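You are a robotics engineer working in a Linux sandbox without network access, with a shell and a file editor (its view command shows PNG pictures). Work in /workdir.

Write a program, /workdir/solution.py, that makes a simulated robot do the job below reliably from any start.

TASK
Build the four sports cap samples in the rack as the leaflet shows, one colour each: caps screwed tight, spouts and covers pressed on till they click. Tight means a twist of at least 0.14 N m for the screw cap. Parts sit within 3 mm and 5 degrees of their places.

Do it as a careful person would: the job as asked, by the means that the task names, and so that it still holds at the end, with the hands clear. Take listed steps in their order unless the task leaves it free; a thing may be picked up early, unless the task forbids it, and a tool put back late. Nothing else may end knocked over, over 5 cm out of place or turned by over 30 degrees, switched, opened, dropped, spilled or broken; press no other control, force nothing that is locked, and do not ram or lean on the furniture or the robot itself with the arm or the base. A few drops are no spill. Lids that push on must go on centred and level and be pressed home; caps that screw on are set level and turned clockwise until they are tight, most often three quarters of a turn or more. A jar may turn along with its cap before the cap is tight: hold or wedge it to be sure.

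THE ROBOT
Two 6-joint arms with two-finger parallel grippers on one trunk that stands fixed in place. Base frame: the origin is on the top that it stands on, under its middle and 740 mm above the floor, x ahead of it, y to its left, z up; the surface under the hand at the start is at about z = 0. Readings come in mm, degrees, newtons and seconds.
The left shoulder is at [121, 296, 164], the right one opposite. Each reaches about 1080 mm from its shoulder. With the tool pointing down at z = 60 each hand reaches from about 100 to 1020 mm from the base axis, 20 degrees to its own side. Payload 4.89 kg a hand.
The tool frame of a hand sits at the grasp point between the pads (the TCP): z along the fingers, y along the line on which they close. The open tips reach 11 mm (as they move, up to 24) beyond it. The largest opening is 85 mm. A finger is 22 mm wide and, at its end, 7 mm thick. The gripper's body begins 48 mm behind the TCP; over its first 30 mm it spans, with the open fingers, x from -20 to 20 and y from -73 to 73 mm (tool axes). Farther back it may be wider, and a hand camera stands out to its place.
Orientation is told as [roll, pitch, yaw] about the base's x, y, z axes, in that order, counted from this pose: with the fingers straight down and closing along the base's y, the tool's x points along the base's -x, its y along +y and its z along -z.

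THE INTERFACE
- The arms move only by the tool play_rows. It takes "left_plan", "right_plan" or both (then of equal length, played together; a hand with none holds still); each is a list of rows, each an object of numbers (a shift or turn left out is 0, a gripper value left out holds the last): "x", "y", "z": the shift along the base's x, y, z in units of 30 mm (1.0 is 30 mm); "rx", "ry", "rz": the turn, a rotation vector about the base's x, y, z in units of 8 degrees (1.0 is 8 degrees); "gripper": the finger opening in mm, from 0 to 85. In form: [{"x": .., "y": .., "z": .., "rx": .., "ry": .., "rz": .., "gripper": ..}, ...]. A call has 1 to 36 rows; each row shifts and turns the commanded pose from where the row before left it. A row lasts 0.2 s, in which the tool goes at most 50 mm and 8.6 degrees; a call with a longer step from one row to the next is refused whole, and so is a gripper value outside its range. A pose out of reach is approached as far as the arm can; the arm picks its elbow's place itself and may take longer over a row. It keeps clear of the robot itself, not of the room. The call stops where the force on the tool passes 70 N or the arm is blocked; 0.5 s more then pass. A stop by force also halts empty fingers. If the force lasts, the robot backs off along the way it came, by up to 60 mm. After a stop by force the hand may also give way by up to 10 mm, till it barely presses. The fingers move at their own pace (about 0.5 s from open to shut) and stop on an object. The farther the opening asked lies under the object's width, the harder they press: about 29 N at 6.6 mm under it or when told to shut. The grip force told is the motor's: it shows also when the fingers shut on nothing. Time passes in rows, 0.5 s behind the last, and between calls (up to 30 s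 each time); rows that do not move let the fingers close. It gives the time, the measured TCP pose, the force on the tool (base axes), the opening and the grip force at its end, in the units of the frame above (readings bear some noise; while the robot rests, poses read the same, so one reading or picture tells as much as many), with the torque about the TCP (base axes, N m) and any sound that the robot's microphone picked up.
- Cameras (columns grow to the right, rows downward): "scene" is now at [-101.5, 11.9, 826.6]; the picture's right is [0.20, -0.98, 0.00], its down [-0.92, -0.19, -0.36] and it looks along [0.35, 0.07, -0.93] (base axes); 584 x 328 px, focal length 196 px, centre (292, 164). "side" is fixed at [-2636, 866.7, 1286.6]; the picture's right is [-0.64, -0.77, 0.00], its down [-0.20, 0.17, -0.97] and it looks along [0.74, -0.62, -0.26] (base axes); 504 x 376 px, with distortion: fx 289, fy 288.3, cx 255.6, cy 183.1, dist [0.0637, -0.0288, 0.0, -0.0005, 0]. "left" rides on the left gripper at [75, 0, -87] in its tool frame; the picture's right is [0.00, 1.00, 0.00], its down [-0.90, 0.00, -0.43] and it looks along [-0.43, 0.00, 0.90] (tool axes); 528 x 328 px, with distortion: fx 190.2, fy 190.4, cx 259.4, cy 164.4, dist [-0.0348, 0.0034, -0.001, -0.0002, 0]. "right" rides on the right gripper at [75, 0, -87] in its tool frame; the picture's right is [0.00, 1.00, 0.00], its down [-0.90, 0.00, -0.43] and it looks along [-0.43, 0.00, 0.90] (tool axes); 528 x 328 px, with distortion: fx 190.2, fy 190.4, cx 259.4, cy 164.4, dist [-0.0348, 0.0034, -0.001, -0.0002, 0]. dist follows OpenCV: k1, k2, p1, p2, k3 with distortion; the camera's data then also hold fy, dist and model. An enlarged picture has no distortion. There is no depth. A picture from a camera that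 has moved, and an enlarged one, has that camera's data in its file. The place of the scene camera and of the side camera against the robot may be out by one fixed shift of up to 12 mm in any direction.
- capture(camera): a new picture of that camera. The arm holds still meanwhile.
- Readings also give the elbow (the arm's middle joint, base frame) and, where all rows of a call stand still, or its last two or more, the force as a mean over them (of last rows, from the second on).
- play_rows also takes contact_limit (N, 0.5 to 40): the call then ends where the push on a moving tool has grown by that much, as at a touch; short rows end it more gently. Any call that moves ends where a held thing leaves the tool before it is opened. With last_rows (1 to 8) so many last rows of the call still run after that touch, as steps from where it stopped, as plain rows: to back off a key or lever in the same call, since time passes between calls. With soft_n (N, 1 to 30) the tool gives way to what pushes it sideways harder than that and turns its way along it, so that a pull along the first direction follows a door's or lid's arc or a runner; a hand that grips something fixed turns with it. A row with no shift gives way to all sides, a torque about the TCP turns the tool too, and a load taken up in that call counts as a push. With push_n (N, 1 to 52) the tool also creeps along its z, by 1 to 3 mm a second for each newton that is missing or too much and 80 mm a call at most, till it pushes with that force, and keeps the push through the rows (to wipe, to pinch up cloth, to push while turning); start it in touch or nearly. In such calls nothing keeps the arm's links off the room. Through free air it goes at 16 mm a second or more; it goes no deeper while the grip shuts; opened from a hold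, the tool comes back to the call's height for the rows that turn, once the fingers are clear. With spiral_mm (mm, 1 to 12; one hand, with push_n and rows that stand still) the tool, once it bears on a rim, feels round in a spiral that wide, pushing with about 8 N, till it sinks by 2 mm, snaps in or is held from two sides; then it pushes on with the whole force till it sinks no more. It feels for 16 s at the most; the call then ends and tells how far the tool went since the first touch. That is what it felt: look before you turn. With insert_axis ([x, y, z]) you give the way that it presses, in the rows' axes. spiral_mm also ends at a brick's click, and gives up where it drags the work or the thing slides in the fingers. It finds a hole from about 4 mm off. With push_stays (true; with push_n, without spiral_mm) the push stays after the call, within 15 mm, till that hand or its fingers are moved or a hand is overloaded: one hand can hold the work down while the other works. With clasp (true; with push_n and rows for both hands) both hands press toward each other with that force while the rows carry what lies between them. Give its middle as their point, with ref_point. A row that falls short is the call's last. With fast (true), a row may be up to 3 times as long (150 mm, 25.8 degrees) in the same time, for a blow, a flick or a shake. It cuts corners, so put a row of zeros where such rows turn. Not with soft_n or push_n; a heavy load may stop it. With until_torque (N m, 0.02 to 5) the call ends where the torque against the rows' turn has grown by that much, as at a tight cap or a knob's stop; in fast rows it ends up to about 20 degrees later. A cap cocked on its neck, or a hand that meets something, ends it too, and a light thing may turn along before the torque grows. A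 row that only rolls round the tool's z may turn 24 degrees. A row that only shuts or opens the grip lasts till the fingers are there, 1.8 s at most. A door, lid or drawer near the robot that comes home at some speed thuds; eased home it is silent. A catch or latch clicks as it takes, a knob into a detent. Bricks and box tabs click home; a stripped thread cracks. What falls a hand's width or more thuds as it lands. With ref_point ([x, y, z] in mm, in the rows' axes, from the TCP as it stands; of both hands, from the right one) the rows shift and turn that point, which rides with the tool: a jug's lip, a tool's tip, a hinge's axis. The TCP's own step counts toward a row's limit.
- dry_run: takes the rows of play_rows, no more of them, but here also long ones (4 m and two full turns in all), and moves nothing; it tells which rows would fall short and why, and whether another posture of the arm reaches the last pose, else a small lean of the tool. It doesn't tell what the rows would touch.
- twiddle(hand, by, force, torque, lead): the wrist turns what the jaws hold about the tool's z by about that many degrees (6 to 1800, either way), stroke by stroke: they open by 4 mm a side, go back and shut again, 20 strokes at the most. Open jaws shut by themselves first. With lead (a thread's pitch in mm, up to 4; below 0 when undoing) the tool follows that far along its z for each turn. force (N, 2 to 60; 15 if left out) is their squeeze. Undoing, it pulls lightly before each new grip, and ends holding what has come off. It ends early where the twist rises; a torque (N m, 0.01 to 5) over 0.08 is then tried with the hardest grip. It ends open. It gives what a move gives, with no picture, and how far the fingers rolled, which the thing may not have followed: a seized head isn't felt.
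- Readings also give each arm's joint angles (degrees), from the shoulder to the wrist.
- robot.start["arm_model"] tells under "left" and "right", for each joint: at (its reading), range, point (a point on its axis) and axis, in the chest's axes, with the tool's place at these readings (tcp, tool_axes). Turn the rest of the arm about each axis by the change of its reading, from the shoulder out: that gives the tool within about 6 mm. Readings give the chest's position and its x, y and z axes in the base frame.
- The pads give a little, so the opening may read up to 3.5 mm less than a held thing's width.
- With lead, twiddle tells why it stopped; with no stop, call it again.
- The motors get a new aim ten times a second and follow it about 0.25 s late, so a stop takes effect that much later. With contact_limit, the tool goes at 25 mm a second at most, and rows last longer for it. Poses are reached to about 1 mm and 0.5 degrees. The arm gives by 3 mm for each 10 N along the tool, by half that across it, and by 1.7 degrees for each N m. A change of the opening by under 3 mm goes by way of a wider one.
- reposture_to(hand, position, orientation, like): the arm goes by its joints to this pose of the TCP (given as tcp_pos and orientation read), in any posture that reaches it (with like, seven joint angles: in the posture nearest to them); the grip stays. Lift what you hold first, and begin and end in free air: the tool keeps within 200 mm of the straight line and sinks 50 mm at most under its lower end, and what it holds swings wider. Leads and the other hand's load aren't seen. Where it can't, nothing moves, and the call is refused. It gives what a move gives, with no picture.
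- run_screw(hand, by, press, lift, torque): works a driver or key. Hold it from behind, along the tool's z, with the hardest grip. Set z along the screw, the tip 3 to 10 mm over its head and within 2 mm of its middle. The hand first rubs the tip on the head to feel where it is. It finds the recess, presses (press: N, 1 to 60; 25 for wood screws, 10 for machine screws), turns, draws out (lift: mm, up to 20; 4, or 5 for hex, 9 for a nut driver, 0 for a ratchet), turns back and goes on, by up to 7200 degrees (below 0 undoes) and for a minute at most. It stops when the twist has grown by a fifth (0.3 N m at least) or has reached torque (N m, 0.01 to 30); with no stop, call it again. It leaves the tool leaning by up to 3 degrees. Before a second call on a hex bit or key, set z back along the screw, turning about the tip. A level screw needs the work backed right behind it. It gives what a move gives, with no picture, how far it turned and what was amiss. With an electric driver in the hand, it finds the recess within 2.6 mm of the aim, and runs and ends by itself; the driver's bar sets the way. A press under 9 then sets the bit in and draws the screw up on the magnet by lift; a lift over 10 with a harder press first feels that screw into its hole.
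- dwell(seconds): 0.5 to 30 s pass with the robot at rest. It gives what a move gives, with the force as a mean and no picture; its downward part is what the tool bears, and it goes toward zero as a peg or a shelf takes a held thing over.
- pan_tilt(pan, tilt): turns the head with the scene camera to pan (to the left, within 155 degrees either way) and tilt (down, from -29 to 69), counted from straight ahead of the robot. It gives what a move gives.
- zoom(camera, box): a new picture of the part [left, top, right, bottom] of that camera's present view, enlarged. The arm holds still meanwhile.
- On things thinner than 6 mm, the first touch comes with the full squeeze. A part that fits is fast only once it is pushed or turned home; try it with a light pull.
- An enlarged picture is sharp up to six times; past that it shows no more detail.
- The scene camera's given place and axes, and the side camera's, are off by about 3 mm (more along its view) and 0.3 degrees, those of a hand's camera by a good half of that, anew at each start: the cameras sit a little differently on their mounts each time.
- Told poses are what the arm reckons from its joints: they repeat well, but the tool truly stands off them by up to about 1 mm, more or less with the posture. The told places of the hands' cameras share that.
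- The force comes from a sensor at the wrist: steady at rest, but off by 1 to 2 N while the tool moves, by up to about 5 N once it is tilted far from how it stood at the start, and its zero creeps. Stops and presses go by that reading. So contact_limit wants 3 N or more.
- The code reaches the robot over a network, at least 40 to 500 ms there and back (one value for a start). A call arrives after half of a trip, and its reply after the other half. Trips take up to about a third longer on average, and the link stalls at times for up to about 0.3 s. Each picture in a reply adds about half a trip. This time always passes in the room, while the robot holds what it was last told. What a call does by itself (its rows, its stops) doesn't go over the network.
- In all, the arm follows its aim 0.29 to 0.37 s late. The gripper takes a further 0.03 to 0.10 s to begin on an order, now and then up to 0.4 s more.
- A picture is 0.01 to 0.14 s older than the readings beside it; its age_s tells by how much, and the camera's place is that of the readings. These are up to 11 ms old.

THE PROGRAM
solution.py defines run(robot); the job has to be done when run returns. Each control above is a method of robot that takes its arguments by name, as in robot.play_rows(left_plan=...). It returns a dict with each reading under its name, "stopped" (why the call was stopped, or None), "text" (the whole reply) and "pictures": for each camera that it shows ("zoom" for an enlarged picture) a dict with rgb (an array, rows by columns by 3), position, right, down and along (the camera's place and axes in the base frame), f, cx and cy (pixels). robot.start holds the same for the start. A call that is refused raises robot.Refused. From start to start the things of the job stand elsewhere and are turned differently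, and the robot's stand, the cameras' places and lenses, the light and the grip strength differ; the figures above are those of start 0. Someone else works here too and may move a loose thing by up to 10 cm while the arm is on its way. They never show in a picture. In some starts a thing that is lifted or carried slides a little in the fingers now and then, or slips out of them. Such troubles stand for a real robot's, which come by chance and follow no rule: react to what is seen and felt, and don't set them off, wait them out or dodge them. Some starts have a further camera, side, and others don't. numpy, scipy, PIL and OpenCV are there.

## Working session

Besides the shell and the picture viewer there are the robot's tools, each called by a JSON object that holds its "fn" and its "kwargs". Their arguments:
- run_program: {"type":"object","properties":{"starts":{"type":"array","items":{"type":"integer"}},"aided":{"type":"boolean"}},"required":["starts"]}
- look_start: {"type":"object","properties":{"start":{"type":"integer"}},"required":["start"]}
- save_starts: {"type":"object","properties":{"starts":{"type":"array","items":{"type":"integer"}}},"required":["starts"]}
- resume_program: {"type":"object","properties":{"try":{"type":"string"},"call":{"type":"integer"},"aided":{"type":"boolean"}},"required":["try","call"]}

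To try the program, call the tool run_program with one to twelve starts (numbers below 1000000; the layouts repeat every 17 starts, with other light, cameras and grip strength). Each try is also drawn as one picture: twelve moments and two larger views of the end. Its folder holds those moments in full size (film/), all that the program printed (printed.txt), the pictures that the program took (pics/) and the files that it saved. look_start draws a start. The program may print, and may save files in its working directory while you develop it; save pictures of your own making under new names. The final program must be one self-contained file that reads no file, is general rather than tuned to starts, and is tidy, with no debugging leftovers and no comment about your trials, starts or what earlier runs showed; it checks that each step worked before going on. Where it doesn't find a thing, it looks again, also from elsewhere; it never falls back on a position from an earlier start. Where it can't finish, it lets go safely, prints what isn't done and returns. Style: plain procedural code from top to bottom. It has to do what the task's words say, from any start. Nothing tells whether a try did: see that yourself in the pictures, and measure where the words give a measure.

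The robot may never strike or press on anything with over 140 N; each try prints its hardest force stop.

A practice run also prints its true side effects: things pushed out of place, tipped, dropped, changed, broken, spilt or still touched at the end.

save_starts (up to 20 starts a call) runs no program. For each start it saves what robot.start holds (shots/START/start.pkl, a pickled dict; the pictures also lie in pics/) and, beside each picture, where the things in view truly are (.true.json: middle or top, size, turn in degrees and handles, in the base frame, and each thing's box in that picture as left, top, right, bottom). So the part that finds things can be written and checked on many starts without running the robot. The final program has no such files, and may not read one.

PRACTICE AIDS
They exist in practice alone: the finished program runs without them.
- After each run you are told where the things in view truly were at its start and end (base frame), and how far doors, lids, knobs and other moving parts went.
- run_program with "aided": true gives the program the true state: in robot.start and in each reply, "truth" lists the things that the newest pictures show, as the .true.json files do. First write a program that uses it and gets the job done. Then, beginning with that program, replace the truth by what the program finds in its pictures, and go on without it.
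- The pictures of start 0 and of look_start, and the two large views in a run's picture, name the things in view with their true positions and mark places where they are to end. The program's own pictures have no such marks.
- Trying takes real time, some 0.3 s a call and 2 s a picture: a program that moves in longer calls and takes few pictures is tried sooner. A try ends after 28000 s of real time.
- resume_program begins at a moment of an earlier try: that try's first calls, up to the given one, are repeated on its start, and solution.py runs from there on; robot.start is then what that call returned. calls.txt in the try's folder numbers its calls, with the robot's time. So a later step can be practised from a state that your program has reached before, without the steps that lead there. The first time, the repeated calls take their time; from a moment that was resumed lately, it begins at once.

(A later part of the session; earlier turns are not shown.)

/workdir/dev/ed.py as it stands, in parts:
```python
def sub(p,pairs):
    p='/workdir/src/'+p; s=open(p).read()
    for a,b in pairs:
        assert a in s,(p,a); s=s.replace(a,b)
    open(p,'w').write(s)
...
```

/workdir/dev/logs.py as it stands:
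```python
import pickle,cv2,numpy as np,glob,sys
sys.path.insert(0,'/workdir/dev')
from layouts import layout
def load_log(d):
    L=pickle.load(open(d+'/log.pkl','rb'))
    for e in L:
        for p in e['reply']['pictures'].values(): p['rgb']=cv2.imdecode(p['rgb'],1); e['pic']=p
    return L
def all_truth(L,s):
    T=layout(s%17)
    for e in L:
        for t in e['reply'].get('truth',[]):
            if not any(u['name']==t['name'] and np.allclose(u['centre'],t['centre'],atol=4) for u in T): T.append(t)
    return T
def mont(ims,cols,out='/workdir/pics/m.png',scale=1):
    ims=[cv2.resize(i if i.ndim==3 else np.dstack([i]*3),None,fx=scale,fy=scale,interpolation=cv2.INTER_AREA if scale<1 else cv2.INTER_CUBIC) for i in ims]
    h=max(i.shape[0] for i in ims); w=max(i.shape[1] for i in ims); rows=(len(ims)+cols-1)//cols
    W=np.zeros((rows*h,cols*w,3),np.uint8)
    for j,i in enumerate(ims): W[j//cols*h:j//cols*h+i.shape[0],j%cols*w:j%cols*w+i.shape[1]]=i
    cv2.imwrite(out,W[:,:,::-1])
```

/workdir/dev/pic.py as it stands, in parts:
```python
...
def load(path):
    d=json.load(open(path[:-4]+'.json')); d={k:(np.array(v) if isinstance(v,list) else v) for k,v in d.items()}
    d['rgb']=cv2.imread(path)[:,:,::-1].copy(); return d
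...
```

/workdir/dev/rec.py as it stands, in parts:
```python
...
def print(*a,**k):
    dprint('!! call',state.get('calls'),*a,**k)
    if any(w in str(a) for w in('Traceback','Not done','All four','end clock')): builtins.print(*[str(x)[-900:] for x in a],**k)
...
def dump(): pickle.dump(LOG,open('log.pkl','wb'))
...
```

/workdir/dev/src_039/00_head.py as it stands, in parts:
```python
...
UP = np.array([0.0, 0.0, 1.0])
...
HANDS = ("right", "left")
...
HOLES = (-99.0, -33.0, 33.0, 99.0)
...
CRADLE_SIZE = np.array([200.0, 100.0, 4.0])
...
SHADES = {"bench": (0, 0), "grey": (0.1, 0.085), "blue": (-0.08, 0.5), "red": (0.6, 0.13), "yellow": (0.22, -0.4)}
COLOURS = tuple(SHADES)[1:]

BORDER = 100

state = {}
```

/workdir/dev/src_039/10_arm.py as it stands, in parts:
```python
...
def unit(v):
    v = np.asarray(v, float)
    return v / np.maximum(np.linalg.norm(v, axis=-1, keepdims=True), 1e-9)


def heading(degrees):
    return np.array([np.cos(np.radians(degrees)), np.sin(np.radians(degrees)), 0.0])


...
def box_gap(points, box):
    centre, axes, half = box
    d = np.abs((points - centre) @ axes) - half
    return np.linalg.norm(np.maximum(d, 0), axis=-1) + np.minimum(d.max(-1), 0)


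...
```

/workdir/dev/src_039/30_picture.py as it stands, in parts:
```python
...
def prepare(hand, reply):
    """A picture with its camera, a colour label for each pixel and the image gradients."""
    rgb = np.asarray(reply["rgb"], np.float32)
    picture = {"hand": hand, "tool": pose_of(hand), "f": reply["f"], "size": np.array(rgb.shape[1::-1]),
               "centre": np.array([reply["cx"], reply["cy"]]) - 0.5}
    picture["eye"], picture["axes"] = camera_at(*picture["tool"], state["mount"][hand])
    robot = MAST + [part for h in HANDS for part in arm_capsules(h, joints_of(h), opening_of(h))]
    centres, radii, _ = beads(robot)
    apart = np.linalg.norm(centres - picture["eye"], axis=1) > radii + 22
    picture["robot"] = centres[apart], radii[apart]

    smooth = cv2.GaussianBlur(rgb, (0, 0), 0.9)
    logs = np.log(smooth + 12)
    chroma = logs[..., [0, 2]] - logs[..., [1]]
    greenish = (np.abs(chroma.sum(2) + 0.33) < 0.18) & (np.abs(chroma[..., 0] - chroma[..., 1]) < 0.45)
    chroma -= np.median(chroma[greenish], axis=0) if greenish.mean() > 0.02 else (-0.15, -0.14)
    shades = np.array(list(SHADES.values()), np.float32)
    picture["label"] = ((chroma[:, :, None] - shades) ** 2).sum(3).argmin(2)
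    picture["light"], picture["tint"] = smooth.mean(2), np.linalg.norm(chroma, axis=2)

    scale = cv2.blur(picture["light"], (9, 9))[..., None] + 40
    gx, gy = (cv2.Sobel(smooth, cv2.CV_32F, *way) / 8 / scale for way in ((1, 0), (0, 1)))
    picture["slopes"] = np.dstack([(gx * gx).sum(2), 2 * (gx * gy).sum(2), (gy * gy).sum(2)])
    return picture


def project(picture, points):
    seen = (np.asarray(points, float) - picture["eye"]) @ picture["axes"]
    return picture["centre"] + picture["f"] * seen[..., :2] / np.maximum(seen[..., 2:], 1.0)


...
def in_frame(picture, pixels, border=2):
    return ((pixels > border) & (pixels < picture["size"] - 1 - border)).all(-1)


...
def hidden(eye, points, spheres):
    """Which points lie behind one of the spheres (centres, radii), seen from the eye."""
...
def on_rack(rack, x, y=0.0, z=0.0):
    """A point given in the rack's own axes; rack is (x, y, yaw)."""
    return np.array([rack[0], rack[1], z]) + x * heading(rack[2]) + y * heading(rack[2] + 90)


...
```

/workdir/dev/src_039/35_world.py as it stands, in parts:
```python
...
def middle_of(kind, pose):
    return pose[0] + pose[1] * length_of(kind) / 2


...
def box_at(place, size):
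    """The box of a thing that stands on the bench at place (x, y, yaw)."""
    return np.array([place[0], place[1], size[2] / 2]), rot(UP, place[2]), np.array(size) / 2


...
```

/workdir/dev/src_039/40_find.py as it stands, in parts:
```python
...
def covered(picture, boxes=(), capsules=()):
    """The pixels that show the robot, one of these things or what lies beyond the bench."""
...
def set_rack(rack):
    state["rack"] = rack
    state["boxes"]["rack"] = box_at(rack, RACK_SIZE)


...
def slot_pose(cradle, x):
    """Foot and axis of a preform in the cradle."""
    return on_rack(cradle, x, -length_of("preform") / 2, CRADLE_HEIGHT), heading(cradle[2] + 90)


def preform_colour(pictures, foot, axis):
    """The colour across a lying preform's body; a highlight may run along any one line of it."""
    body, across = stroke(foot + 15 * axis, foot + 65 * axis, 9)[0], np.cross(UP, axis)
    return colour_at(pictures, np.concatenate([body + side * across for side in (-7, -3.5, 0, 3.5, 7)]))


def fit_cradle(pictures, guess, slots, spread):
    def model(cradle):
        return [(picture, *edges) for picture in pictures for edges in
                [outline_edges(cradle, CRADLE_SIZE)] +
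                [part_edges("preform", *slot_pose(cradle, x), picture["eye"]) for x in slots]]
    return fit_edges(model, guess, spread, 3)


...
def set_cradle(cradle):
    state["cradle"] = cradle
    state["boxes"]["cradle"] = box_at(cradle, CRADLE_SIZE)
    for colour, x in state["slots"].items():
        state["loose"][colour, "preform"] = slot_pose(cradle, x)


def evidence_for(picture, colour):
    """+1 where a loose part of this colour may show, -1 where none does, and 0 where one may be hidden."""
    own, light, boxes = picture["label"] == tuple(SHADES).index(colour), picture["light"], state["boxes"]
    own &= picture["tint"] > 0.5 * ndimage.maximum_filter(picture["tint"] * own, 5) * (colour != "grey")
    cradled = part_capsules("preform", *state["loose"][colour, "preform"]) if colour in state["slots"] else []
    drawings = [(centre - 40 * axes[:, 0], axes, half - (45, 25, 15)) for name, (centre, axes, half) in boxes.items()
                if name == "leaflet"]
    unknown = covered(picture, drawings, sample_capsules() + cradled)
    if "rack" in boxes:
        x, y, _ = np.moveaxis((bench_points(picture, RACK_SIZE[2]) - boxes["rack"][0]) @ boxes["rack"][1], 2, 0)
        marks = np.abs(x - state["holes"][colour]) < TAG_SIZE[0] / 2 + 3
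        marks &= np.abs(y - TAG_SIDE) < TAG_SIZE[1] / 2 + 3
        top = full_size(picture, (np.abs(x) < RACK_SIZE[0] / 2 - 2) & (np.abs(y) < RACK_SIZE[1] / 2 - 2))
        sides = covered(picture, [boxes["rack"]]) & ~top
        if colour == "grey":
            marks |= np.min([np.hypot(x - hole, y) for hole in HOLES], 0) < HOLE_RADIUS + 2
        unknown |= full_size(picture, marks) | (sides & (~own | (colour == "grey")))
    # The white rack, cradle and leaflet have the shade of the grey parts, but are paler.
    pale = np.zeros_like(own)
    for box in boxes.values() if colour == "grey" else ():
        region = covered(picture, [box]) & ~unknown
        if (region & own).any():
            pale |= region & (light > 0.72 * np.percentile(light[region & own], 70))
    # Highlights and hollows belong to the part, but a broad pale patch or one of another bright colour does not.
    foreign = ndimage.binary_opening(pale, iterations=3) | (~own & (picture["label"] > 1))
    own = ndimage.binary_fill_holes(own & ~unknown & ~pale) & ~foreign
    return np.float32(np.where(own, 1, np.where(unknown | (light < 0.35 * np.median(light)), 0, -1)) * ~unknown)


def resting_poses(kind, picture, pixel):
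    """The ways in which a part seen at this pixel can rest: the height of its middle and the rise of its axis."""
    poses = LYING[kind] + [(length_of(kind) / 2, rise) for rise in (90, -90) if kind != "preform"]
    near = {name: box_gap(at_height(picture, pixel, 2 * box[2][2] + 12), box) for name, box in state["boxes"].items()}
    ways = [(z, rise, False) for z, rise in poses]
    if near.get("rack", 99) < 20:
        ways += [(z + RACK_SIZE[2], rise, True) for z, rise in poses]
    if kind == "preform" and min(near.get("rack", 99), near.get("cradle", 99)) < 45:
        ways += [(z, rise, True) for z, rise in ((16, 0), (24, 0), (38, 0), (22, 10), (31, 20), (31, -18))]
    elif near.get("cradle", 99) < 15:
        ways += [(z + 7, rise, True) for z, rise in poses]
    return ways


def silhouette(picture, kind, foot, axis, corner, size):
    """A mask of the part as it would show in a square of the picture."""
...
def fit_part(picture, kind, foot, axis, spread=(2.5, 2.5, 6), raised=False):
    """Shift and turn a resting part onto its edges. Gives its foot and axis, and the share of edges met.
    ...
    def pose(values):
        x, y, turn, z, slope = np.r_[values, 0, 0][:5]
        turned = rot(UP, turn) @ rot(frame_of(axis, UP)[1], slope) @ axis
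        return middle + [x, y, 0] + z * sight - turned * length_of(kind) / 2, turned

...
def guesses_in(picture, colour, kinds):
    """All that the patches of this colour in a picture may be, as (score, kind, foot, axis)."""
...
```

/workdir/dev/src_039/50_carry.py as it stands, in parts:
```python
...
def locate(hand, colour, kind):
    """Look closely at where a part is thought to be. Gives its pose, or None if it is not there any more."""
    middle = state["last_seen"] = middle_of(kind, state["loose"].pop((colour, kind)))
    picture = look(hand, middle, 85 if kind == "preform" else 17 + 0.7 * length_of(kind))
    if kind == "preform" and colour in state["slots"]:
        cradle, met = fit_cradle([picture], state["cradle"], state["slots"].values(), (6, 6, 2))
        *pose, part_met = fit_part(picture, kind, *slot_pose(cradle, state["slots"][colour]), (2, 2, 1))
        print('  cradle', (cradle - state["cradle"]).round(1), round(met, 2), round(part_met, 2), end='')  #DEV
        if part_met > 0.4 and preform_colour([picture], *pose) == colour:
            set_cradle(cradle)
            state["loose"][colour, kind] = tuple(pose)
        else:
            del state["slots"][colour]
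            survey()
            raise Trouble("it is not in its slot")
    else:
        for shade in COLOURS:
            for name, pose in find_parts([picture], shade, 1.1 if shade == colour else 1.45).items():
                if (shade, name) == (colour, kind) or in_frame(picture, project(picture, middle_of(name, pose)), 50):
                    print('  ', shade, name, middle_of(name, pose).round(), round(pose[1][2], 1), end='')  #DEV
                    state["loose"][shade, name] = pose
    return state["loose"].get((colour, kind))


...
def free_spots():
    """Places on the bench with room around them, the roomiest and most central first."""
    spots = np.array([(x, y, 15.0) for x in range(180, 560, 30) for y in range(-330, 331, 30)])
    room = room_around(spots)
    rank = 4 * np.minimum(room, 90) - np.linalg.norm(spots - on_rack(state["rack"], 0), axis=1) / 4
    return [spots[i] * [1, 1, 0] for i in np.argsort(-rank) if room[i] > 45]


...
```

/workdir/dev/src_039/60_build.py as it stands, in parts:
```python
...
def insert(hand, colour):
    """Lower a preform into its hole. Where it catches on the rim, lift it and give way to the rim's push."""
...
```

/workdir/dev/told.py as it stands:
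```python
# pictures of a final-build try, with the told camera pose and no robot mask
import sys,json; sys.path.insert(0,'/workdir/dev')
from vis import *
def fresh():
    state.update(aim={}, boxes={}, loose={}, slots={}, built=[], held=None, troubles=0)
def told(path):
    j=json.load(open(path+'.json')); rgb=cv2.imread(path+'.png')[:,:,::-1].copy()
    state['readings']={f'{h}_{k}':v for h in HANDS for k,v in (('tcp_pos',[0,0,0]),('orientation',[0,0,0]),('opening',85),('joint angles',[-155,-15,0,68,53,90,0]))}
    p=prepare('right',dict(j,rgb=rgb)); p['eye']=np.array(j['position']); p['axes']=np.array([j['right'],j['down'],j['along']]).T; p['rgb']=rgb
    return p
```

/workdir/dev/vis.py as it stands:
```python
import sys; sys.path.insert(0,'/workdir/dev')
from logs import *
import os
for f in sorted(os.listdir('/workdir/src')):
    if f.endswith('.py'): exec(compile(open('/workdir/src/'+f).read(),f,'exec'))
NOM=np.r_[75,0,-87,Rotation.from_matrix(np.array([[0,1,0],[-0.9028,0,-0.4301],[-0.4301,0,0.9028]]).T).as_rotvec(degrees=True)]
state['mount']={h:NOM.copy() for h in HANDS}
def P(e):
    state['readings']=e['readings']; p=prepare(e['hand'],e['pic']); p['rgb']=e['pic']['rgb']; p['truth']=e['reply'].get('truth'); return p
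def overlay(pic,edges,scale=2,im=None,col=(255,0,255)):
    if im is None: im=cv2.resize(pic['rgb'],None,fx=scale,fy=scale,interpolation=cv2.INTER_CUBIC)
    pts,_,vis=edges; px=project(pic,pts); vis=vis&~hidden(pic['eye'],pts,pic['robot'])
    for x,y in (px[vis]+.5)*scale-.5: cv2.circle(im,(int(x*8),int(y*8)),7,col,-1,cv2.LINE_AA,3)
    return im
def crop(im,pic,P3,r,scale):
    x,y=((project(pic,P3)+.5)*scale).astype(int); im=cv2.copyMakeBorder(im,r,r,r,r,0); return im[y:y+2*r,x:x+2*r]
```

```bash
cd /workdir; export OMP_NUM_THREADS=1 OPENBLAS_NUM_THREADS=1; cat dev/t_find.py | head -40; cat > dev/t_tmp.py <<'E'
import sys,glob; sys.path.insert(0,'/workdir/dev')
from told import *
D='/workdir/runs/040_start590127/pics/'
def setup():
    fresh(); state['holes']=dict(zip(COLOURS,HOLES)); set_rack(np.array([413,169,88.])); state['slots']={'yellow':-25.0}
    set_cradle(np.array([191,182,-59.])); state['built']=[('blue','preform'),('red','preform')]
def show(p):
    sm=cv2.GaussianBlur(p['rgb'].astype(np.float32),(0,0),1.5); lg=np.log(sm+12); hue=lg[...,2]-lg[...,0]
    own=covered(p,[state['boxes']['cradle']])&(p['label']==1); top=np.percentile(p['light'][own],70)
    ref=np.median(hue[own&(p['light']>0.72*top)])
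    d=hue-ref-0.06*np.log(p['light']/top)
    v=np.clip(128+d*2500,0,255).astype(np.uint8)
    ys,xs=np.nonzero(own); cx,cy=int(xs.mean()),int(ys.mean()); r=max(int(max(np.ptp(xs),np.ptp(ys))/2),40)
    f=lambda im: cv2.resize(cv2.copyMakeBorder(im,r,r,r,r,0)[cy:cy+2*r,cx:cx+2*r],(170,170),interpolation=cv2.INTER_AREA)
    return np.hstack([f(p['rgb']),f(np.dstack([v]*3)),f(np.dstack([((d>0.025)&own).astype(np.uint8)*255]*3))])
rows=[]
for n in (124,128,138,195,228,115):
    setup(); rows.append(show(told(D+'%03d_zoom'%n)))
for d in ('038_start413','038_start409','038_start420','034_start341','034_start347','038_start419'):
    L=load_log('/workdir/runs/'+d)
    E=[e for e in L if 'cradle' in e['state']['boxes'] and (('search' in e['tag'] and d.endswith('413')) or ('grey' in e['state']['slots'] and ('locate' in e['tag'] or 'calibrate' in e['tag'])))]
    k=0
    for e in E[::-1][::(7 if d.endswith('413') else 1)]:
        state.update(e['state']); p=P(e)
        if (covered(p,[state['boxes']['cradle']])&(p['label']==1)).sum()>3000:
            rows.append(show(p)); k+=1
            if k>=(4 if d.endswith('413') else 1): break
rows+= [rows[0]*0]*(-len(rows)%3)
cv2.imwrite('/tmp/m.png',np.vstack([np.hstack(rows[i:i+3]) for i in range(0,len(rows),3)])[:,:,::-1])
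E
python3 dev/t_tmp.py
```

```text
import sys,time,collections; sys.path.insert(0,'/workdir/dev')
from vis import *
import multiprocessing as mp
D=pickle.load(open('/tmp/data.pkl','rb'))
def setup(x):
    e=x['e']; state.update(copy.deepcopy(e['state'])); p0=e['reply']['pictures']['zoom']; e=dict(e,pic=dict(p0,rgb=cv2.imdecode(p0['rgb'],1))); p=P(e)
    c=np.array(x['t']['centre']); r=x['scale']*8; a,b=x['px']
    lab=p['label'][int(b-r):int(b+r)+1,int(a-r):int(a+r)+1].ravel(); n=np.bincount(lab,minlength=5).astype(float); n[0]=0; n[1]*=.4; col=tuple(SHADES)[n.argmax()]
    state['loose'].pop((col,x['kind']),None); state['held']=None
    if x['kind']=='preform': state['slots'].pop(col,None)
    state['slots']={c:v for c,v in state['slots'].items() if (c,'preform') in state['loose']}
    return p,col,c
import copy,vis
def find_parts2(pics,col):
    g=vis.guesses_in; state['guesses']=[]
    def rec(*a):
        r=list(g(*a)); state['guesses']+=r; return r
    vis.guesses_in=rec
    try: return vis.find_parts(pics,col)
    finally: vis.guesses_in=g
def one(i):
    x=D[i]; p,col,c=setup(x); t=time.time(); f=find_parts2([p],col); t=time.time()-t
    G=sorted([g for g in state['guesses'] if np.hypot(*(middle_of(g[1],g[2:4])-c)[:2])<30],key=lambda g:-g[0])
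    good=lambda k,po: k==x['kind'] and np.linalg.norm(middle_of(k,po)-c)<(6 if x['scale']>1.6 else 12) and abs(np.degrees(np.arccos(np.clip(po[1][2],-1,1)))-x['t']['tilt'])<12
    ok=x['kind'] in f and good(x['kind'],f[x['kind']])
    right=[g for g in G if good(g[1],g[2:4])]; wrong=[g for g in G if not good(g[1],g[2:4])]
    s=lambda g:'%s %.0f z%.0f s%.2f'%(g[1],np.degrees(np.arccos(np.clip(g[3][2],-1,1))),middle_of(g[1],g[2:4])[2],g[0])
    tr=[np.array(u['centre']) for u in p['truth']]
    false=[(k,middle_of(k,po).round().tolist()) for k,po in f.items() if min(np.linalg.norm(middle_of(k,po)-u) for u in tr)>25]
    return dict(i=i,ok=ok,t=t,col=col,f=f,false=false,margin=(right[0][0] if right else 0)-(wrong[0][0] if wrong else 0),score=right[0][0] if right else 0,err=(middle_of(x['kind'],f[x['kind']])-c) if ok else None,
        txt='%d %s %s %s z%d t%d sc%.1f | %s | %s'%(i,x['run'][4:].replace('start',''),col,x['kind'],c[2],x['t']['tilt'],x['scale'],s(right[0]) if right else '-',s(wrong[0]) if wrong else '-'))
if __name__=='__main__':
    sel=[i for i,x in enumerate(D) if eval(sys.argv[1])] if len(sys.argv)>1 else range(len(D))
    R=mp.Pool(2).map(one,sel,4); pickle.dump(R,open('/tmp/res.pkl','wb'))
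    grp=collections.defaultdict(list)
    for r in R: x=D[r['i']]; grp[x['kind'],x['usual'],x['scale']>1.6].append(r)
    for k,g in sorted(grp.items()):
        E=np.array([r['err'] for r in g if r['ok']]+[[0,0,0]])
        print(k,'%d/%d'%(sum(r['ok'] for r in g),len(g)),'t %.1f'%np.mean([r['t'] for r in g]),'margin',np.percentile([r['margin'] for r in g if r['ok']] or [0],[0,10,50]).round(2),'score',np.percentile([r['score'] for r in g if r['ok']] or [0],[0,10,50]).round(2),'err',np.abs(E).max(0).round(1),'false',sum(len(r['false']) for r in g))
    n=0
```

View /tmp/m.png

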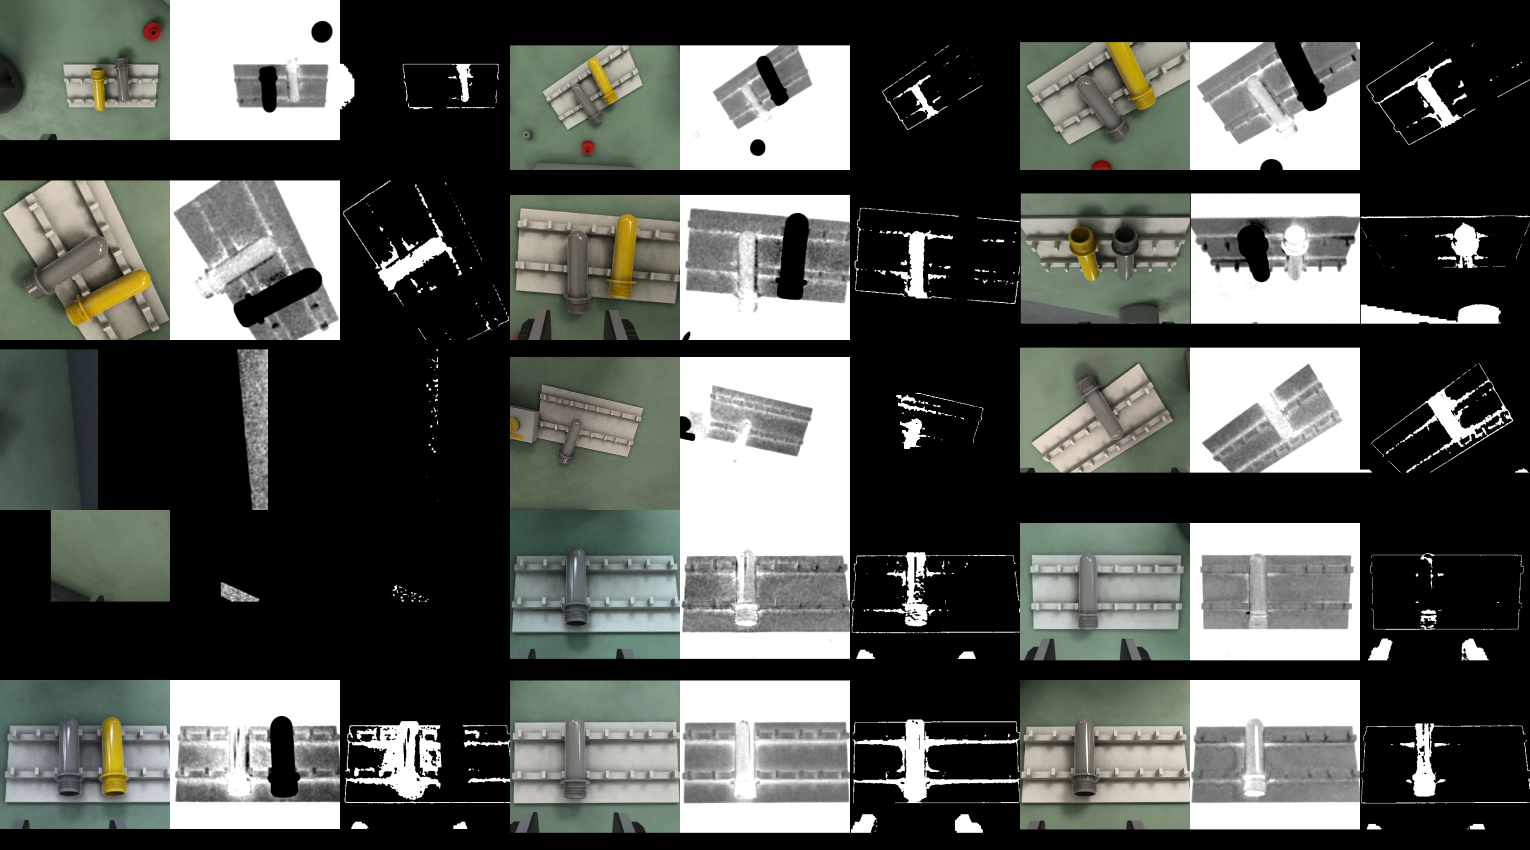

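```bash
cd /workdir; export OMP_NUM_THREADS=1 OPENBLAS_NUM_THREADS=1; cat > dev/t_grey.py <<'E'
import sys,glob,pickle; sys.path.insert(0,'/workdir/dev')
from vis import *
S=[]
for d in sorted(glob.glob('/workdir/runs/034_*')+glob.glob('/workdir/runs/038_*')+glob.glob('/workdir/runs/032_*')):
    L=load_log(d); ref=[e for e in L if 'grey' in e['state']['slots'] and 'locate' in e['tag']]
    if not ref: continue
    s0=ref[0]['state']; n=0
    for e in L[:L.index(ref[-1]) if False else [id(x) for x in L].index(id(ref[-1]))+1]:
        s=e['state']; state.update(s); p=P(e); slots=s['slots'] or s0['slots']
        if 'grey' not in slots or s['held']: continue
        ray=unit(on_rack(s0['cradle'],0)-p['eye'])
        if ray[2]>-0.75 or not in_frame(p,project(p,on_rack(s0['cradle'],slots['grey'])),30): continue
        c,met=fit_cradle([p],s0['cradle'],slots.values(),(8,8,2))
        if met<0.4: continue
        f,a=slot_pose(c,slots['grey'])
        sil=lambda x: silhouette(p,'preform',*slot_pose(c,x),np.zeros(2),700)[:p['size'][1],:p['size'][0]]>0
        part=ndimage.binary_erosion(sil(slots['grey']),iterations=2)
        every=ndimage.binary_dilation(np.any([sil(x) for x in slots.values()],0),iterations=3)
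        reg=covered(p,[box_at(c,CRADLE_SIZE)])&~covered(p); own=reg&(p['label']==1)
        inner=ndimage.binary_erosion(reg,iterations=6)&own&~every
        if inner.sum()<500 or (part&own).sum()<100: continue
        lg=np.log(cv2.GaussianBlur(p['rgb'].astype(np.float32),(0,0),1.5)+1)
        top=np.percentile(p['light'][own],70); r=np.median(lg[own&(p['light']>0.72*top)],0)
        pick=lambda m: (lg[m]-r)[np.random.default_rng(0).integers(0,m.sum(),800)]
        S.append((d[-3:],pick(inner),pick(part&own)))
pickle.dump(S,open('/tmp/grey.pkl','wb')); print(len(S))
E
python3 dev/t_grey.py; cat > dev/t_tmp.py <<'E'
import pickle,numpy as np
from scipy.optimize import minimize
S=pickle.load(open('/tmp/grey.pkl','rb'))
F=lambda x:np.c_[x[:,2]-x[:,0],(x[:,0]+x[:,2])/2-x[:,1],x.mean(1)]
A=np.concatenate([F(s[1]) for s in S]); B=np.concatenate([F(s[2]) for s in S])
print('cradle',np.percentile(A,[5,50,95],0).round(3).tolist(),'\npart',np.percentile(B,[5,50,95],0).round(3).tolist())
for use in ([1,1,1],[1,0,1],[0,0,1]):
    u=np.array(use)
    loss=lambda w:np.mean(np.logaddexp(0,(A*u)@w[:3]*[100][0]+w[3]))*2+np.mean(np.logaddexp(0,-((B*u)@w[:3]*100+w[3])))
    w=minimize(loss,np.zeros(4)).x; k=w[0] if use[0] else -w[2]
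    print(use,(w[:3]/k).round(3),'thr',round(-w[3]/100/k,4),'false',np.mean((A*u)@w[:3]*100+w[3]>0).round(3),'hit',np.mean((B*u)@w[:3]*100+w[3]>0).round(3))
    if use[0]: print(' '.join('%s:%.0f/%.0f'%(n,100*np.mean([np.mean((F(s[1])*u)@w[:3]*100+w[3]>0) for s in S if s[0]==n]),100*np.mean([np.mean((F(s[2])*u)@w[:3]*100+w[3]>0) for s in S if s[0]==n])) for n in sorted({s[0] for s in S})))
E
python3 dev/t_tmp.py
```

```text
636
cradle [[-0.063, -0.016, -0.814], [-0.004, 0.002, -0.083], [0.024, 0.016, 0.284]] 
part [[-0.064, -0.003, -0.908], [0.008, 0.022, -0.376], [0.041, 0.043, 0.016]]
[1, 1, 1] [ 1.     3.747 -0.138] thr 0.0956 false 0.064 hit 0.762
340:3/72 341:10/70 342:5/82 343:8/75 347:3/71 350:4/76 351:2/61 352:4/81 353:3/72 354:6/71 355:4/81 356:5/68 408:1/64 409:3/72 410:9/83 412:2/80 413:1/70 414:1/69 416:2/69 418:6/73 419:2/76 420:1/69 rt0:2/82 rt1:13/75 t11:17/80 t12:5/64 t13:0/61 t15:7/85
[1, 0, 1] [ 1.     0.    -0.122] thr 0.0505 false 0.098 hit 0.488
340:9/33 341:26/45 342:9/55 343:20/56 347:14/49 350:13/55 351:13/51 352:8/59 353:10/41 354:14/48 355:10/50 356:14/49 408:3/13 409:16/52 410:19/64 412:6/53 413:11/65 414:7/21 416:8/43 418:13/48 419:7/48 420:2/12 rt0:6/50 rt1:23/62 t11:15/45 t12:9/27 t13:1/54 t15:11/67
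[0, 0, 1] [ 0.  0. -1.] thr 0.5877 false 0.117 hit 0.219
```

```bash
cd /workdir; export OMP_NUM_THREADS=1 OPENBLAS_NUM_THREADS=1; cat > dev/mkgrey.py <<'E'
# pictures of a preform on the cradle with its known pose -> /tmp/greyset.pkl
import sys,glob,pickle,copy; sys.path.insert(0,'/workdir/dev')
from told import *
S=[]; rng=np.random.default_rng(0)
def pack(p): return {k:v for k,v in p.items() if k in('tool','eye','axes','f','size','centre','robot','rgb','hand')}
for d in sorted(glob.glob('/workdir/runs/034_*')+glob.glob('/workdir/runs/038_*')+glob.glob('/workdir/runs/032_*')):
    L=load_log(d); ref=[i for i,e in enumerate(L) if 'grey' in e['state']['slots'] and 'locate' in e['tag']]
    if not ref: continue
    s0=L[ref[0]]['state']; mine=[]
    for e in L[:ref[-1]+1]:
        s=e['state']; state.update(s); p=P(e); slots=s['slots'] or s0['slots']
        if 'grey' not in slots or s['held']: continue
        ray=unit(on_rack(s0['cradle'],0)-p['eye']); f,a=slot_pose(s0['cradle'],slots['grey'])
        if ray[2]>-0.75 or not in_frame(p,project(p,[f,f+93*a]),15).all() or hidden(p['eye'],np.array([f,f+45*a,f+93*a]),p['robot']).any(): continue
        c,met=fit_cradle([p],s0['cradle'],slots.values(),(8,8,2))
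        if met<0.4: continue
        st=copy.deepcopy(s0); st['slots']={k:v for k,v in slots.items() if k!='grey'}; st['built']=s['built']
        mine.append(dict(name=d[-3:],group='slot',pic=pack(p),state=st,pose=slot_pose(c,slots['grey']),colour='grey'))
    S+=[mine[i] for i in rng.permutation(len(mine))[:3]]
def setup():
    fresh(); state['holes']=dict(zip(COLOURS,HOLES)); set_rack(np.array([413,169,88.])); state['slots']={'yellow':-25.0}
    set_cradle(np.array([191,182,-59.])); state['built']=[('blue','preform'),('red','preform')]
ax=np.cos(np.radians(7))*heading(37)-np.sin(np.radians(7))*UP
for n in (124,128,131,135,138,142,145,152,156,177,181,195,198,202,205,208,212,215,218,222,225,228):
    setup(); p=told('/workdir/runs/040_start590127/pics/%03d_zoom'%n)
    S.append(dict(name='127_%d'%n,group='127',pic=pack(p),state=copy.deepcopy({k:v for k,v in state.items() if k!='readings'}),pose=(np.array([222,171,23.])-46.5*ax,ax),colour='grey'))
pickle.dump(S,open('/tmp/greyset.pkl','wb')); print(len(S))
E
cat > dev/t_onc.py <<'E'
import sys,pickle,copy,collections; sys.path.insert(0,'/workdir/dev')
from told import *
import vis, multiprocessing as mp
S=pickle.load(open('/tmp/greyset.pkl','rb'))
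def load(x):
    state.update(copy.deepcopy(x['state'])); q=x['pic']; state['mount']={h:NOM for h in HANDS}
    state['readings']={f'{h}_{k}':v for h in HANDS for k,v in (('tcp_pos',[0,0,0]),('orientation',[0,0,0]),('opening',85),('joint angles',[-155,-15,0,68,53,90,0]))}
    p=prepare('right',dict(rgb=q['rgb'],f=q['f'],cx=0,cy=0)); p.update(q); return p
def one(x):
    p=load(x); g=sorted(vis.guesses_in(p,x['colour'],['preform']),key=lambda g:-g[0]); c=middle_of('preform',x['pose'])
    g=[k for k in g if np.linalg.norm(middle_of('preform',k[2:])-c)<60]
    if not g: return 0,99,99,0
    d=middle_of('preform',g[0][2:])-c
    return g[0][0],np.linalg.norm(d),np.degrees(np.arccos(np.clip(g[0][3]@x['pose'][1],-1,1))),d[2]
if __name__=='__main__':
    R=np.array(mp.Pool(2).map(one,S,2))
    for grp in sorted({x['group'] for x in S}):
        r=R[[x['group']==grp for x in S]]; f=r[:,0]>1.1
        print(grp,len(r),'found',f.sum(),'good',(f&(r[:,1]<6)&(r[:,2]<8)).sum(),'fair',(f&(r[:,1]<11)&(r[:,2]<14)).sum(),'score',np.percentile(r[:,0],[10,25,50]).round(2))
    if len(sys.argv)>1: print(' '.join('%s:%.2f/%.0f/%.0f'%(x['name'],*r[:3]) for x,r in zip(S,R) if r[0]<1.1 or r[1]>6 or r[2]>8))
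E
python3 dev/mkgrey.py; time python3 dev/t_onc.py
```

```text
106
127 22 found 10 good 6 fair 8 score [0.   0.2  1.06]
slot 84 found 1 good 1 fair 1 score [0. 0. 0.]
real	1m35.074s
user	3m4.726s
sys	0m3.191s
```

```bash
cd /workdir; export OMP_NUM_THREADS=1 OPENBLAS_NUM_THREADS=1; cat > dev/e22.py <<'E'
import sys; sys.path.insert(0,'/workdir/dev')
from ed import *
sub('src/00_head.py',[('''COLOURS = tuple(SHADES)[1:]
''','''COLOURS = tuple(SHADES)[1:]
# The weights of log red, green and blue that best tell a grey part from the cream cradle, in light and in shade.
COOLNESS = np.array([0.22, -1.0, 0.745], np.float32)
''')])
sub('src/30_picture.py',[('''    picture["light"], picture["tint"] = smooth.mean(2), np.linalg.norm(chroma, axis=2)
''','''    picture["light"], picture["tint"] = smooth.mean(2), np.linalg.norm(chroma, axis=2)
    picture["cool"] = np.log(cv2.GaussianBlur(rgb, (0, 0), BLUR) + 1) @ COOLNESS
''')])
sub('src/40_find.py',[('''    for box in boxes.values() if colour == "grey" else ():
        region = covered(picture, [box]) & ~unknown
        if (region & own).any():
            pale |= region & (light > 0.72 * np.percentile(light[region & own], 70))
''','''    for name, box in boxes.items() if colour == "grey" else ():
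        region = covered(picture, [box]) & ~unknown
        if (region & own).any():
            surface = region & (light > 0.72 * np.percentile(light[region & own], 70))
            if name == "cradle":
                surface = region & (picture["cool"] < np.median(picture["cool"][surface & own]) + THR)
            pale |= surface
''')])
E
cat dev/ed.py | head -20; python3 dev/e22.py; printf '\nimport os  #DEV\nBLUR, THR = eval(os.environ.get("PAR", "1.5,0.025"))  #DEV\n' >> src/00_head.py; for P in 1.5,0.025 1.5,0.018 2.5,0.02; do echo $P; PAR=$P python3 dev/t_onc.py; done
```

```text
def sub(p,pairs):
    p='/workdir/src/'+p; s=open(p).read()
    for a,b in pairs:
        assert a in s,(p,a); s=s.replace(a,b)
    open(p,'w').write(s)
def cut(p,a,b,new):
    p='/workdir/src/'+p; s=open(p).read(); i=s.index(a); j=s.index(b,i) if b else len(s); open(p,'w').write(s[:i]+new+s[j:])
1.5,0.025
127 22 found 10 good 6 fair 8 score [0.   0.2  1.06]
slot 84 found 1 good 1 fair 1 score [0. 0. 0.]
1.5,0.018
127 22 found 10 good 6 fair 8 score [0.   0.2  1.06]
slot 84 found 1 good 1 fair 1 score [0. 0. 0.]
2.5,0.02
127 22 found 10 good 6 fair 8 score [0.   0.2  1.06]
slot 84 found 1 good 1 fair 1 score [0. 0. 0.]Traceback (most recent call last):
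  File "/workdir/dev/e22.py", line 3, in <module>
    sub('src/00_head.py',[('''COLOURS = tuple(SHADES)[1:]
    ~~~^^^^^^^^^^^^^^^^^^^^^^^^^^^^^^^^^^^^^^^^^^^^^^^^^^
    ''','''COLOURS = tuple(SHADES)[1:]
    ^^^^^^^^^^^^^^^^^^^^^^^^^^^^^^^^^^
    # The weights of log red, green and blue that best tell a grey part from the cream cradle, in light and in shade.
    ^^^^^^^^^^^^^^^^^^^^^^^^^^^^^^^^^^^^^^^^^^^^^^^^^^^^^^^^^^^^^^^^^^^^^^^^^^^^^^^^^^^^^^^^^^^^^^^^^^^^^^^^^^^^^^^^^
    COOLNESS = np.array([0.22, -1.0, 0.745], np.float32)
    ^^^^^^^^^^^^^^^^^^^^^^^^^^^^^^^^^^^^^^^^^^^^^^^^^^^^
    ''')])
    ^^^^^^
  File "/workdir/dev/ed.py", line 2, in sub
    p='/workdir/src/'+p; s=open(p).read()
                           ~~~~^^^
FileNotFoundError: [Errno 2] No such file or directory: '/workdir/src/src/00_head.py'
```

```bash
cd /workdir; export OMP_NUM_THREADS=1 OPENBLAS_NUM_THREADS=1; sed -i "s#'src/#'#" dev/e22.py; python3 dev/e22.py && for P in 1.5,0.025 1.5,0.018 2.5,0.02; do echo $P; PAR=$P python3 dev/t_onc.py; done
```

```text
1.5,0.025
127 22 found 18 good 16 fair 18 score [0.9  1.3  1.34]
slot 84 found 76 good 43 fair 65 score [1.14 1.23 1.31]
1.5,0.018
127 22 found 22 good 14 fair 21 score [1.37 1.4  1.42]
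slot 84 found 81 good 45 fair 66 score [1.2  1.27 1.34]
2.5,0.02
127 22 found 22 good 16 fair 21 score [1.38 1.39 1.41]
slot 84 found 79 good 45 fair 67 score [1.19 1.25 1.33]
```

```bash
cd /workdir; export OMP_NUM_THREADS=1 OPENBLAS_NUM_THREADS=1; python3 - <<'E'
import sys; sys.path.insert(0,'/workdir/dev')
from ed import *
sub('00_head.py',[('''
import os  #DEV
BLUR, THR = eval(os.environ.get("PAR", "1.5,0.025"))  #DEV
''','')])
sub('30_picture.py',[('(0, 0), BLUR)','(0, 0), 2)')]); sub('40_find.py',[('+ THR)','+ 0.019)')])
s=open('dev/t_onc.py').read()
s=s.replace("print(' '.join('%s:%.2f/%.0f/%.0f'%(x['name'],*r[:3]) for x,r in zip(S,R) if r[0]<1.1 or r[1]>6 or r[2]>8))",
 "print(' '.join('%s@%d:%.2f/%+.0f/%.0f'%(x['name'],x['pic']['eye'][2]/10,r[0],r[3] if r[1]<2*abs(r[3])+3 else 100+r[1],r[2]) for x,r in sorted(zip(S,R),key=lambda t:t[0]['pic']['eye'][2]) if x['pic']['eye'][2]<400 or r[0]<1.1 or r[2]>14))")
open('dev/t_onc.py','w').write(s)
E
tail -3 src/00_head.py; python3 dev/t_onc.py v
```

```text
BORDER = 100

state = {}
127 22 found 22 good 14 fair 21 score [1.36 1.4  1.42]
slot 84 found 80 good 43 fair 68 score [1.21 1.28 1.33]
127_225@25:1.47/+3/1 127_198@25:1.43/-9/11 127_212@25:1.44/+3/1 127_208@25:1.33/+7/6 127_195@27:1.36/+5/6 127_138@27:1.48/+4/1 127_156@27:1.43/+1/2 127_145@27:1.44/+4/1 127_205@27:1.42/+2/1 127_222@27:1.38/+3/1 127_228@27:1.39/+1/1 409@27:1.38/-2/1 409@27:1.37/-2/1 354@27:1.29/-1/1 409@27:1.33/-1/1 414@28:1.34/-10/4 420@28:1.28/-0/1 347@28:1.35/-1/2 342@28:1.45/-2/1 419@28:1.37/-0/1 347@28:1.30/-1/1 342@28:1.30/-2/0 342@28:1.42/-2/1 413@28:1.32/-0/1 347@28:1.35/-1/1 419@28:1.40/+1/1 356@28:1.28/-2/1 413@28:1.38/-1/1 356@28:1.02/-4/2 355@28:1.40/+1/1 413@28:1.30/-1/1 350@28:1.39/-3/1 408@28:1.33/-1/1 352@28:1.36/-2/1 416@28:1.34/-2/0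 352@28:1.27/+0/1 408@28:1.39/-2/1 rt1@28:1.21/-3/0 416@28:1.38/-3/1 352@28:1.31/-0/1 343@28:1.20/-3/0 410@28:1.24/-2/1 410@28:1.02/+8/3 412@28:1.44/-1/1 355@28:1.39/-0/1 340@28:1.48/-2/1 343@28:1.28/-1/1 353@28:1.32/-2/1 340@28:1.55/-2/0 341@28:1.23/-1/1 353@28:1.39/-2/1 418@28:1.23/-2/1 351@28:1.42/-2/1 351@29:1.31/-2/2 420@38:1.40/-10/4 t15@38:1.39/-10/4 t15@38:1.32/-8/8 127_128@38:1.44/+3/1 t13@38:1.37/-10/5 127_124@38:1.41/+1/2 t13@38:1.28/-10/5 t13@38:1.32/-10/4 t11@38:1.29/-10/4 rt0@38:1.41/-10/4 rt1@38:0.00/+199/99 rt1@38:0.00/+199/99 127_131@38:1.40/+1/2 127_142@38:1.42/+10/3 127_135@38:1.41/-9/11 127_152@38:1.41/+11/4 127_202@38:1.48/+2/2 127_215@38:1.43/+4/3 t11@38:1.30/-1/1 127_218@38:1.48/+2/2 340@38:1.34/-15/8 t12@38:1.21/-2/13 t12@39:1.24/+8/17 t12@39:1.32/-10/4 418@48:1.19/+109/15 341@48:1.23/-10/171
```

```bash
cd /workdir; export OMP_NUM_THREADS=1 OPENBLAS_NUM_THREADS=1; python3 - <<'E'
import sys; sys.path.insert(0,'/workdir/dev')
from ed import *
sub('40_find.py',[('''    ways = [(z, rise, False) for z, rise in poses]
''','''    on_cradle = kind == "preform" and near.get("cradle", 99) < 12.5
    ways = [(z, rise, False) for z, rise in poses if not on_cradle]
''')])
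sub('50_carry.py',[('state["slots"].values(), (6, 6, 2))','state["slots"].values(), (14, 14, 3))'),
('''    rank = 4 * np.minimum(room, 90) - np.linalg.norm(spots - on_rack(state["rack"], 0), axis=1) / 4
''','''    rank = 4 * np.minimum(room, 90) - np.linalg.norm(spots - on_rack(state["rack"], 0), axis=1) / 4
    rank += np.minimum(box_gap(spots, state["boxes"]["leaflet"]), 200)
'''),
('''"""Places on the bench with room around them, the roomiest and most central first."""''',
 '''"""Places on the bench with room around them; the roomiest, near the rack and far from the leaflet, first."""''')])
E
python3 dev/t_onc.py; cat dev/drop.py; cat > dev/t_tmp.py <<'E'
import sys,glob,pickle; sys.path.insert(0,'/workdir/dev')
from vis import *
import multiprocessing as mp
def one(d):
    L=load_log(d); R=[]; rng=np.random.default_rng(1)
    for e in L:
        s=e['state']
        if 'locate' not in e['tag'] or 'cradle' not in s['boxes'] or not s['slots']: continue
        state.update(s); p=P(e)
        col=[c for c,x in s['slots'].items() if np.linalg.norm(middle_of('preform',slot_pose(s['cradle'],x))-s['last_seen'])<8]
        if not col: continue
        x=s['slots'][col[0]]; c0=fit_cradle([p],s['cradle'],s['slots'].values(),(6,6,2))[0]
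        for far in (0,12,20,30,45):
            a=c0[2]+90*rng.choice([1,3])+rng.normal()*25; g=c0+np.r_[far*heading(a)[:2],rng.normal()*far/15]
            c,met=fit_cradle([p],g,s['slots'].values(),(14,14,3)); *pose,pm=fit_part(p,'preform',*slot_pose(c,x),(2,2,1))
            R.append((far,np.linalg.norm(pose[0]-slot_pose(c0,x)[0]),met,pm,preform_colour([p],*pose)==col[0]))
    return R
R=np.array(sum(mp.Pool(2).map(one,sorted(glob.glob('/workdir/runs/034_*')+glob.glob('/workdir/runs/038_*'))),[]))
good=R[:,1]<3.5; acc=(R[:,3]>0.4)&(R[:,4]>0)
for far in (0,12,20,30,45):
    m=R[:,0]==far; print(far,m.sum(),'good',(m&good).sum(),'wrong accepted',(m&~good&acc).sum())
q=lambda v:np.percentile(v,[0,5,25,50,75,95,100]).round(2)
print('good',q(R[good,2]),q(R[good,3]),q(R[good,2]+R[good,3])); w=~good&acc; print('wrong',q(R[w,2]),q(R[w,3]),q(R[w,2]+R[w,3]))
E
python3 dev/t_tmp.py
```

```text
127 22 found 22 good 17 fair 21 score [1.36 1.39 1.42]
slot 84 found 79 good 48 fair 64 score [1.2  1.27 1.32]

# ---- dev stress test: let each part fall once on its way
_follow=follow; DROPPED=set(); RNG=np.random.default_rng(int(abs(hash(time.time()))%2**31))
def follow(hand,poses,grip=None,**o):
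    held=state['held']
    if held and held['hand']==hand and (held['colour'],held['kind']) not in DROPPED and inspect.stack(0)[1].function=='travel':
        DROPPED.add((held['colour'],held['kind'])); k=int(RNG.integers(0,min(len(poses),12 if RNG.random()<.7 else 99)))
        if RNG.random()<.65: return _follow(hand,poses,grip,**o)
        rows=[];last=aim_of(hand)
        for p in poses[:k+3]:
            st=np.r_[(p[0]-last[0])/30,turn_between(last[1],p[1])/8]; rows.append(dict(zip(("x","y","z","rx","ry","rz"),map(float,st)))); last=p
        rows[k]['gripper']=float(GRIP_WIDTH[held['kind']]+25)
        order('play_rows',**{hand+'_plan':rows[:36]}); state['aim'][hand]=None
        if k>=36: set_grip(hand,60)
        dprint('\n DROP at',poses[k][0].round(),end=''); return 'dropped'
    return _follow(hand,poses,grip,**o)
_attempt=attempt
def attempt(*a):
    if state['readings']['clock']>3300: raise RuntimeError('stress test cut off')
    return _attempt(*a)
0 88 good 88 wrong accepted 0
12 88 good 88 wrong accepted 0
20 88 good 66 wrong accepted 18
30 88 good 0 wrong accepted 50
45 88 good 0 wrong accepted 9
good [0.29 0.37 0.5  0.59 0.63 0.67 0.7 ] [0.38 0.46 0.61 0.68 0.71 0.75 0.88] [0.75 0.88 1.11 1.25 1.33 1.41 1.52]
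wrong [0.25 0.32 0.36 0.39 0.42 0.52 0.64] [0.4  0.41 0.42 0.44 0.48 0.57 0.68] [0.68 0.74 0.79 0.83 0.9  1.1  1.29]
```

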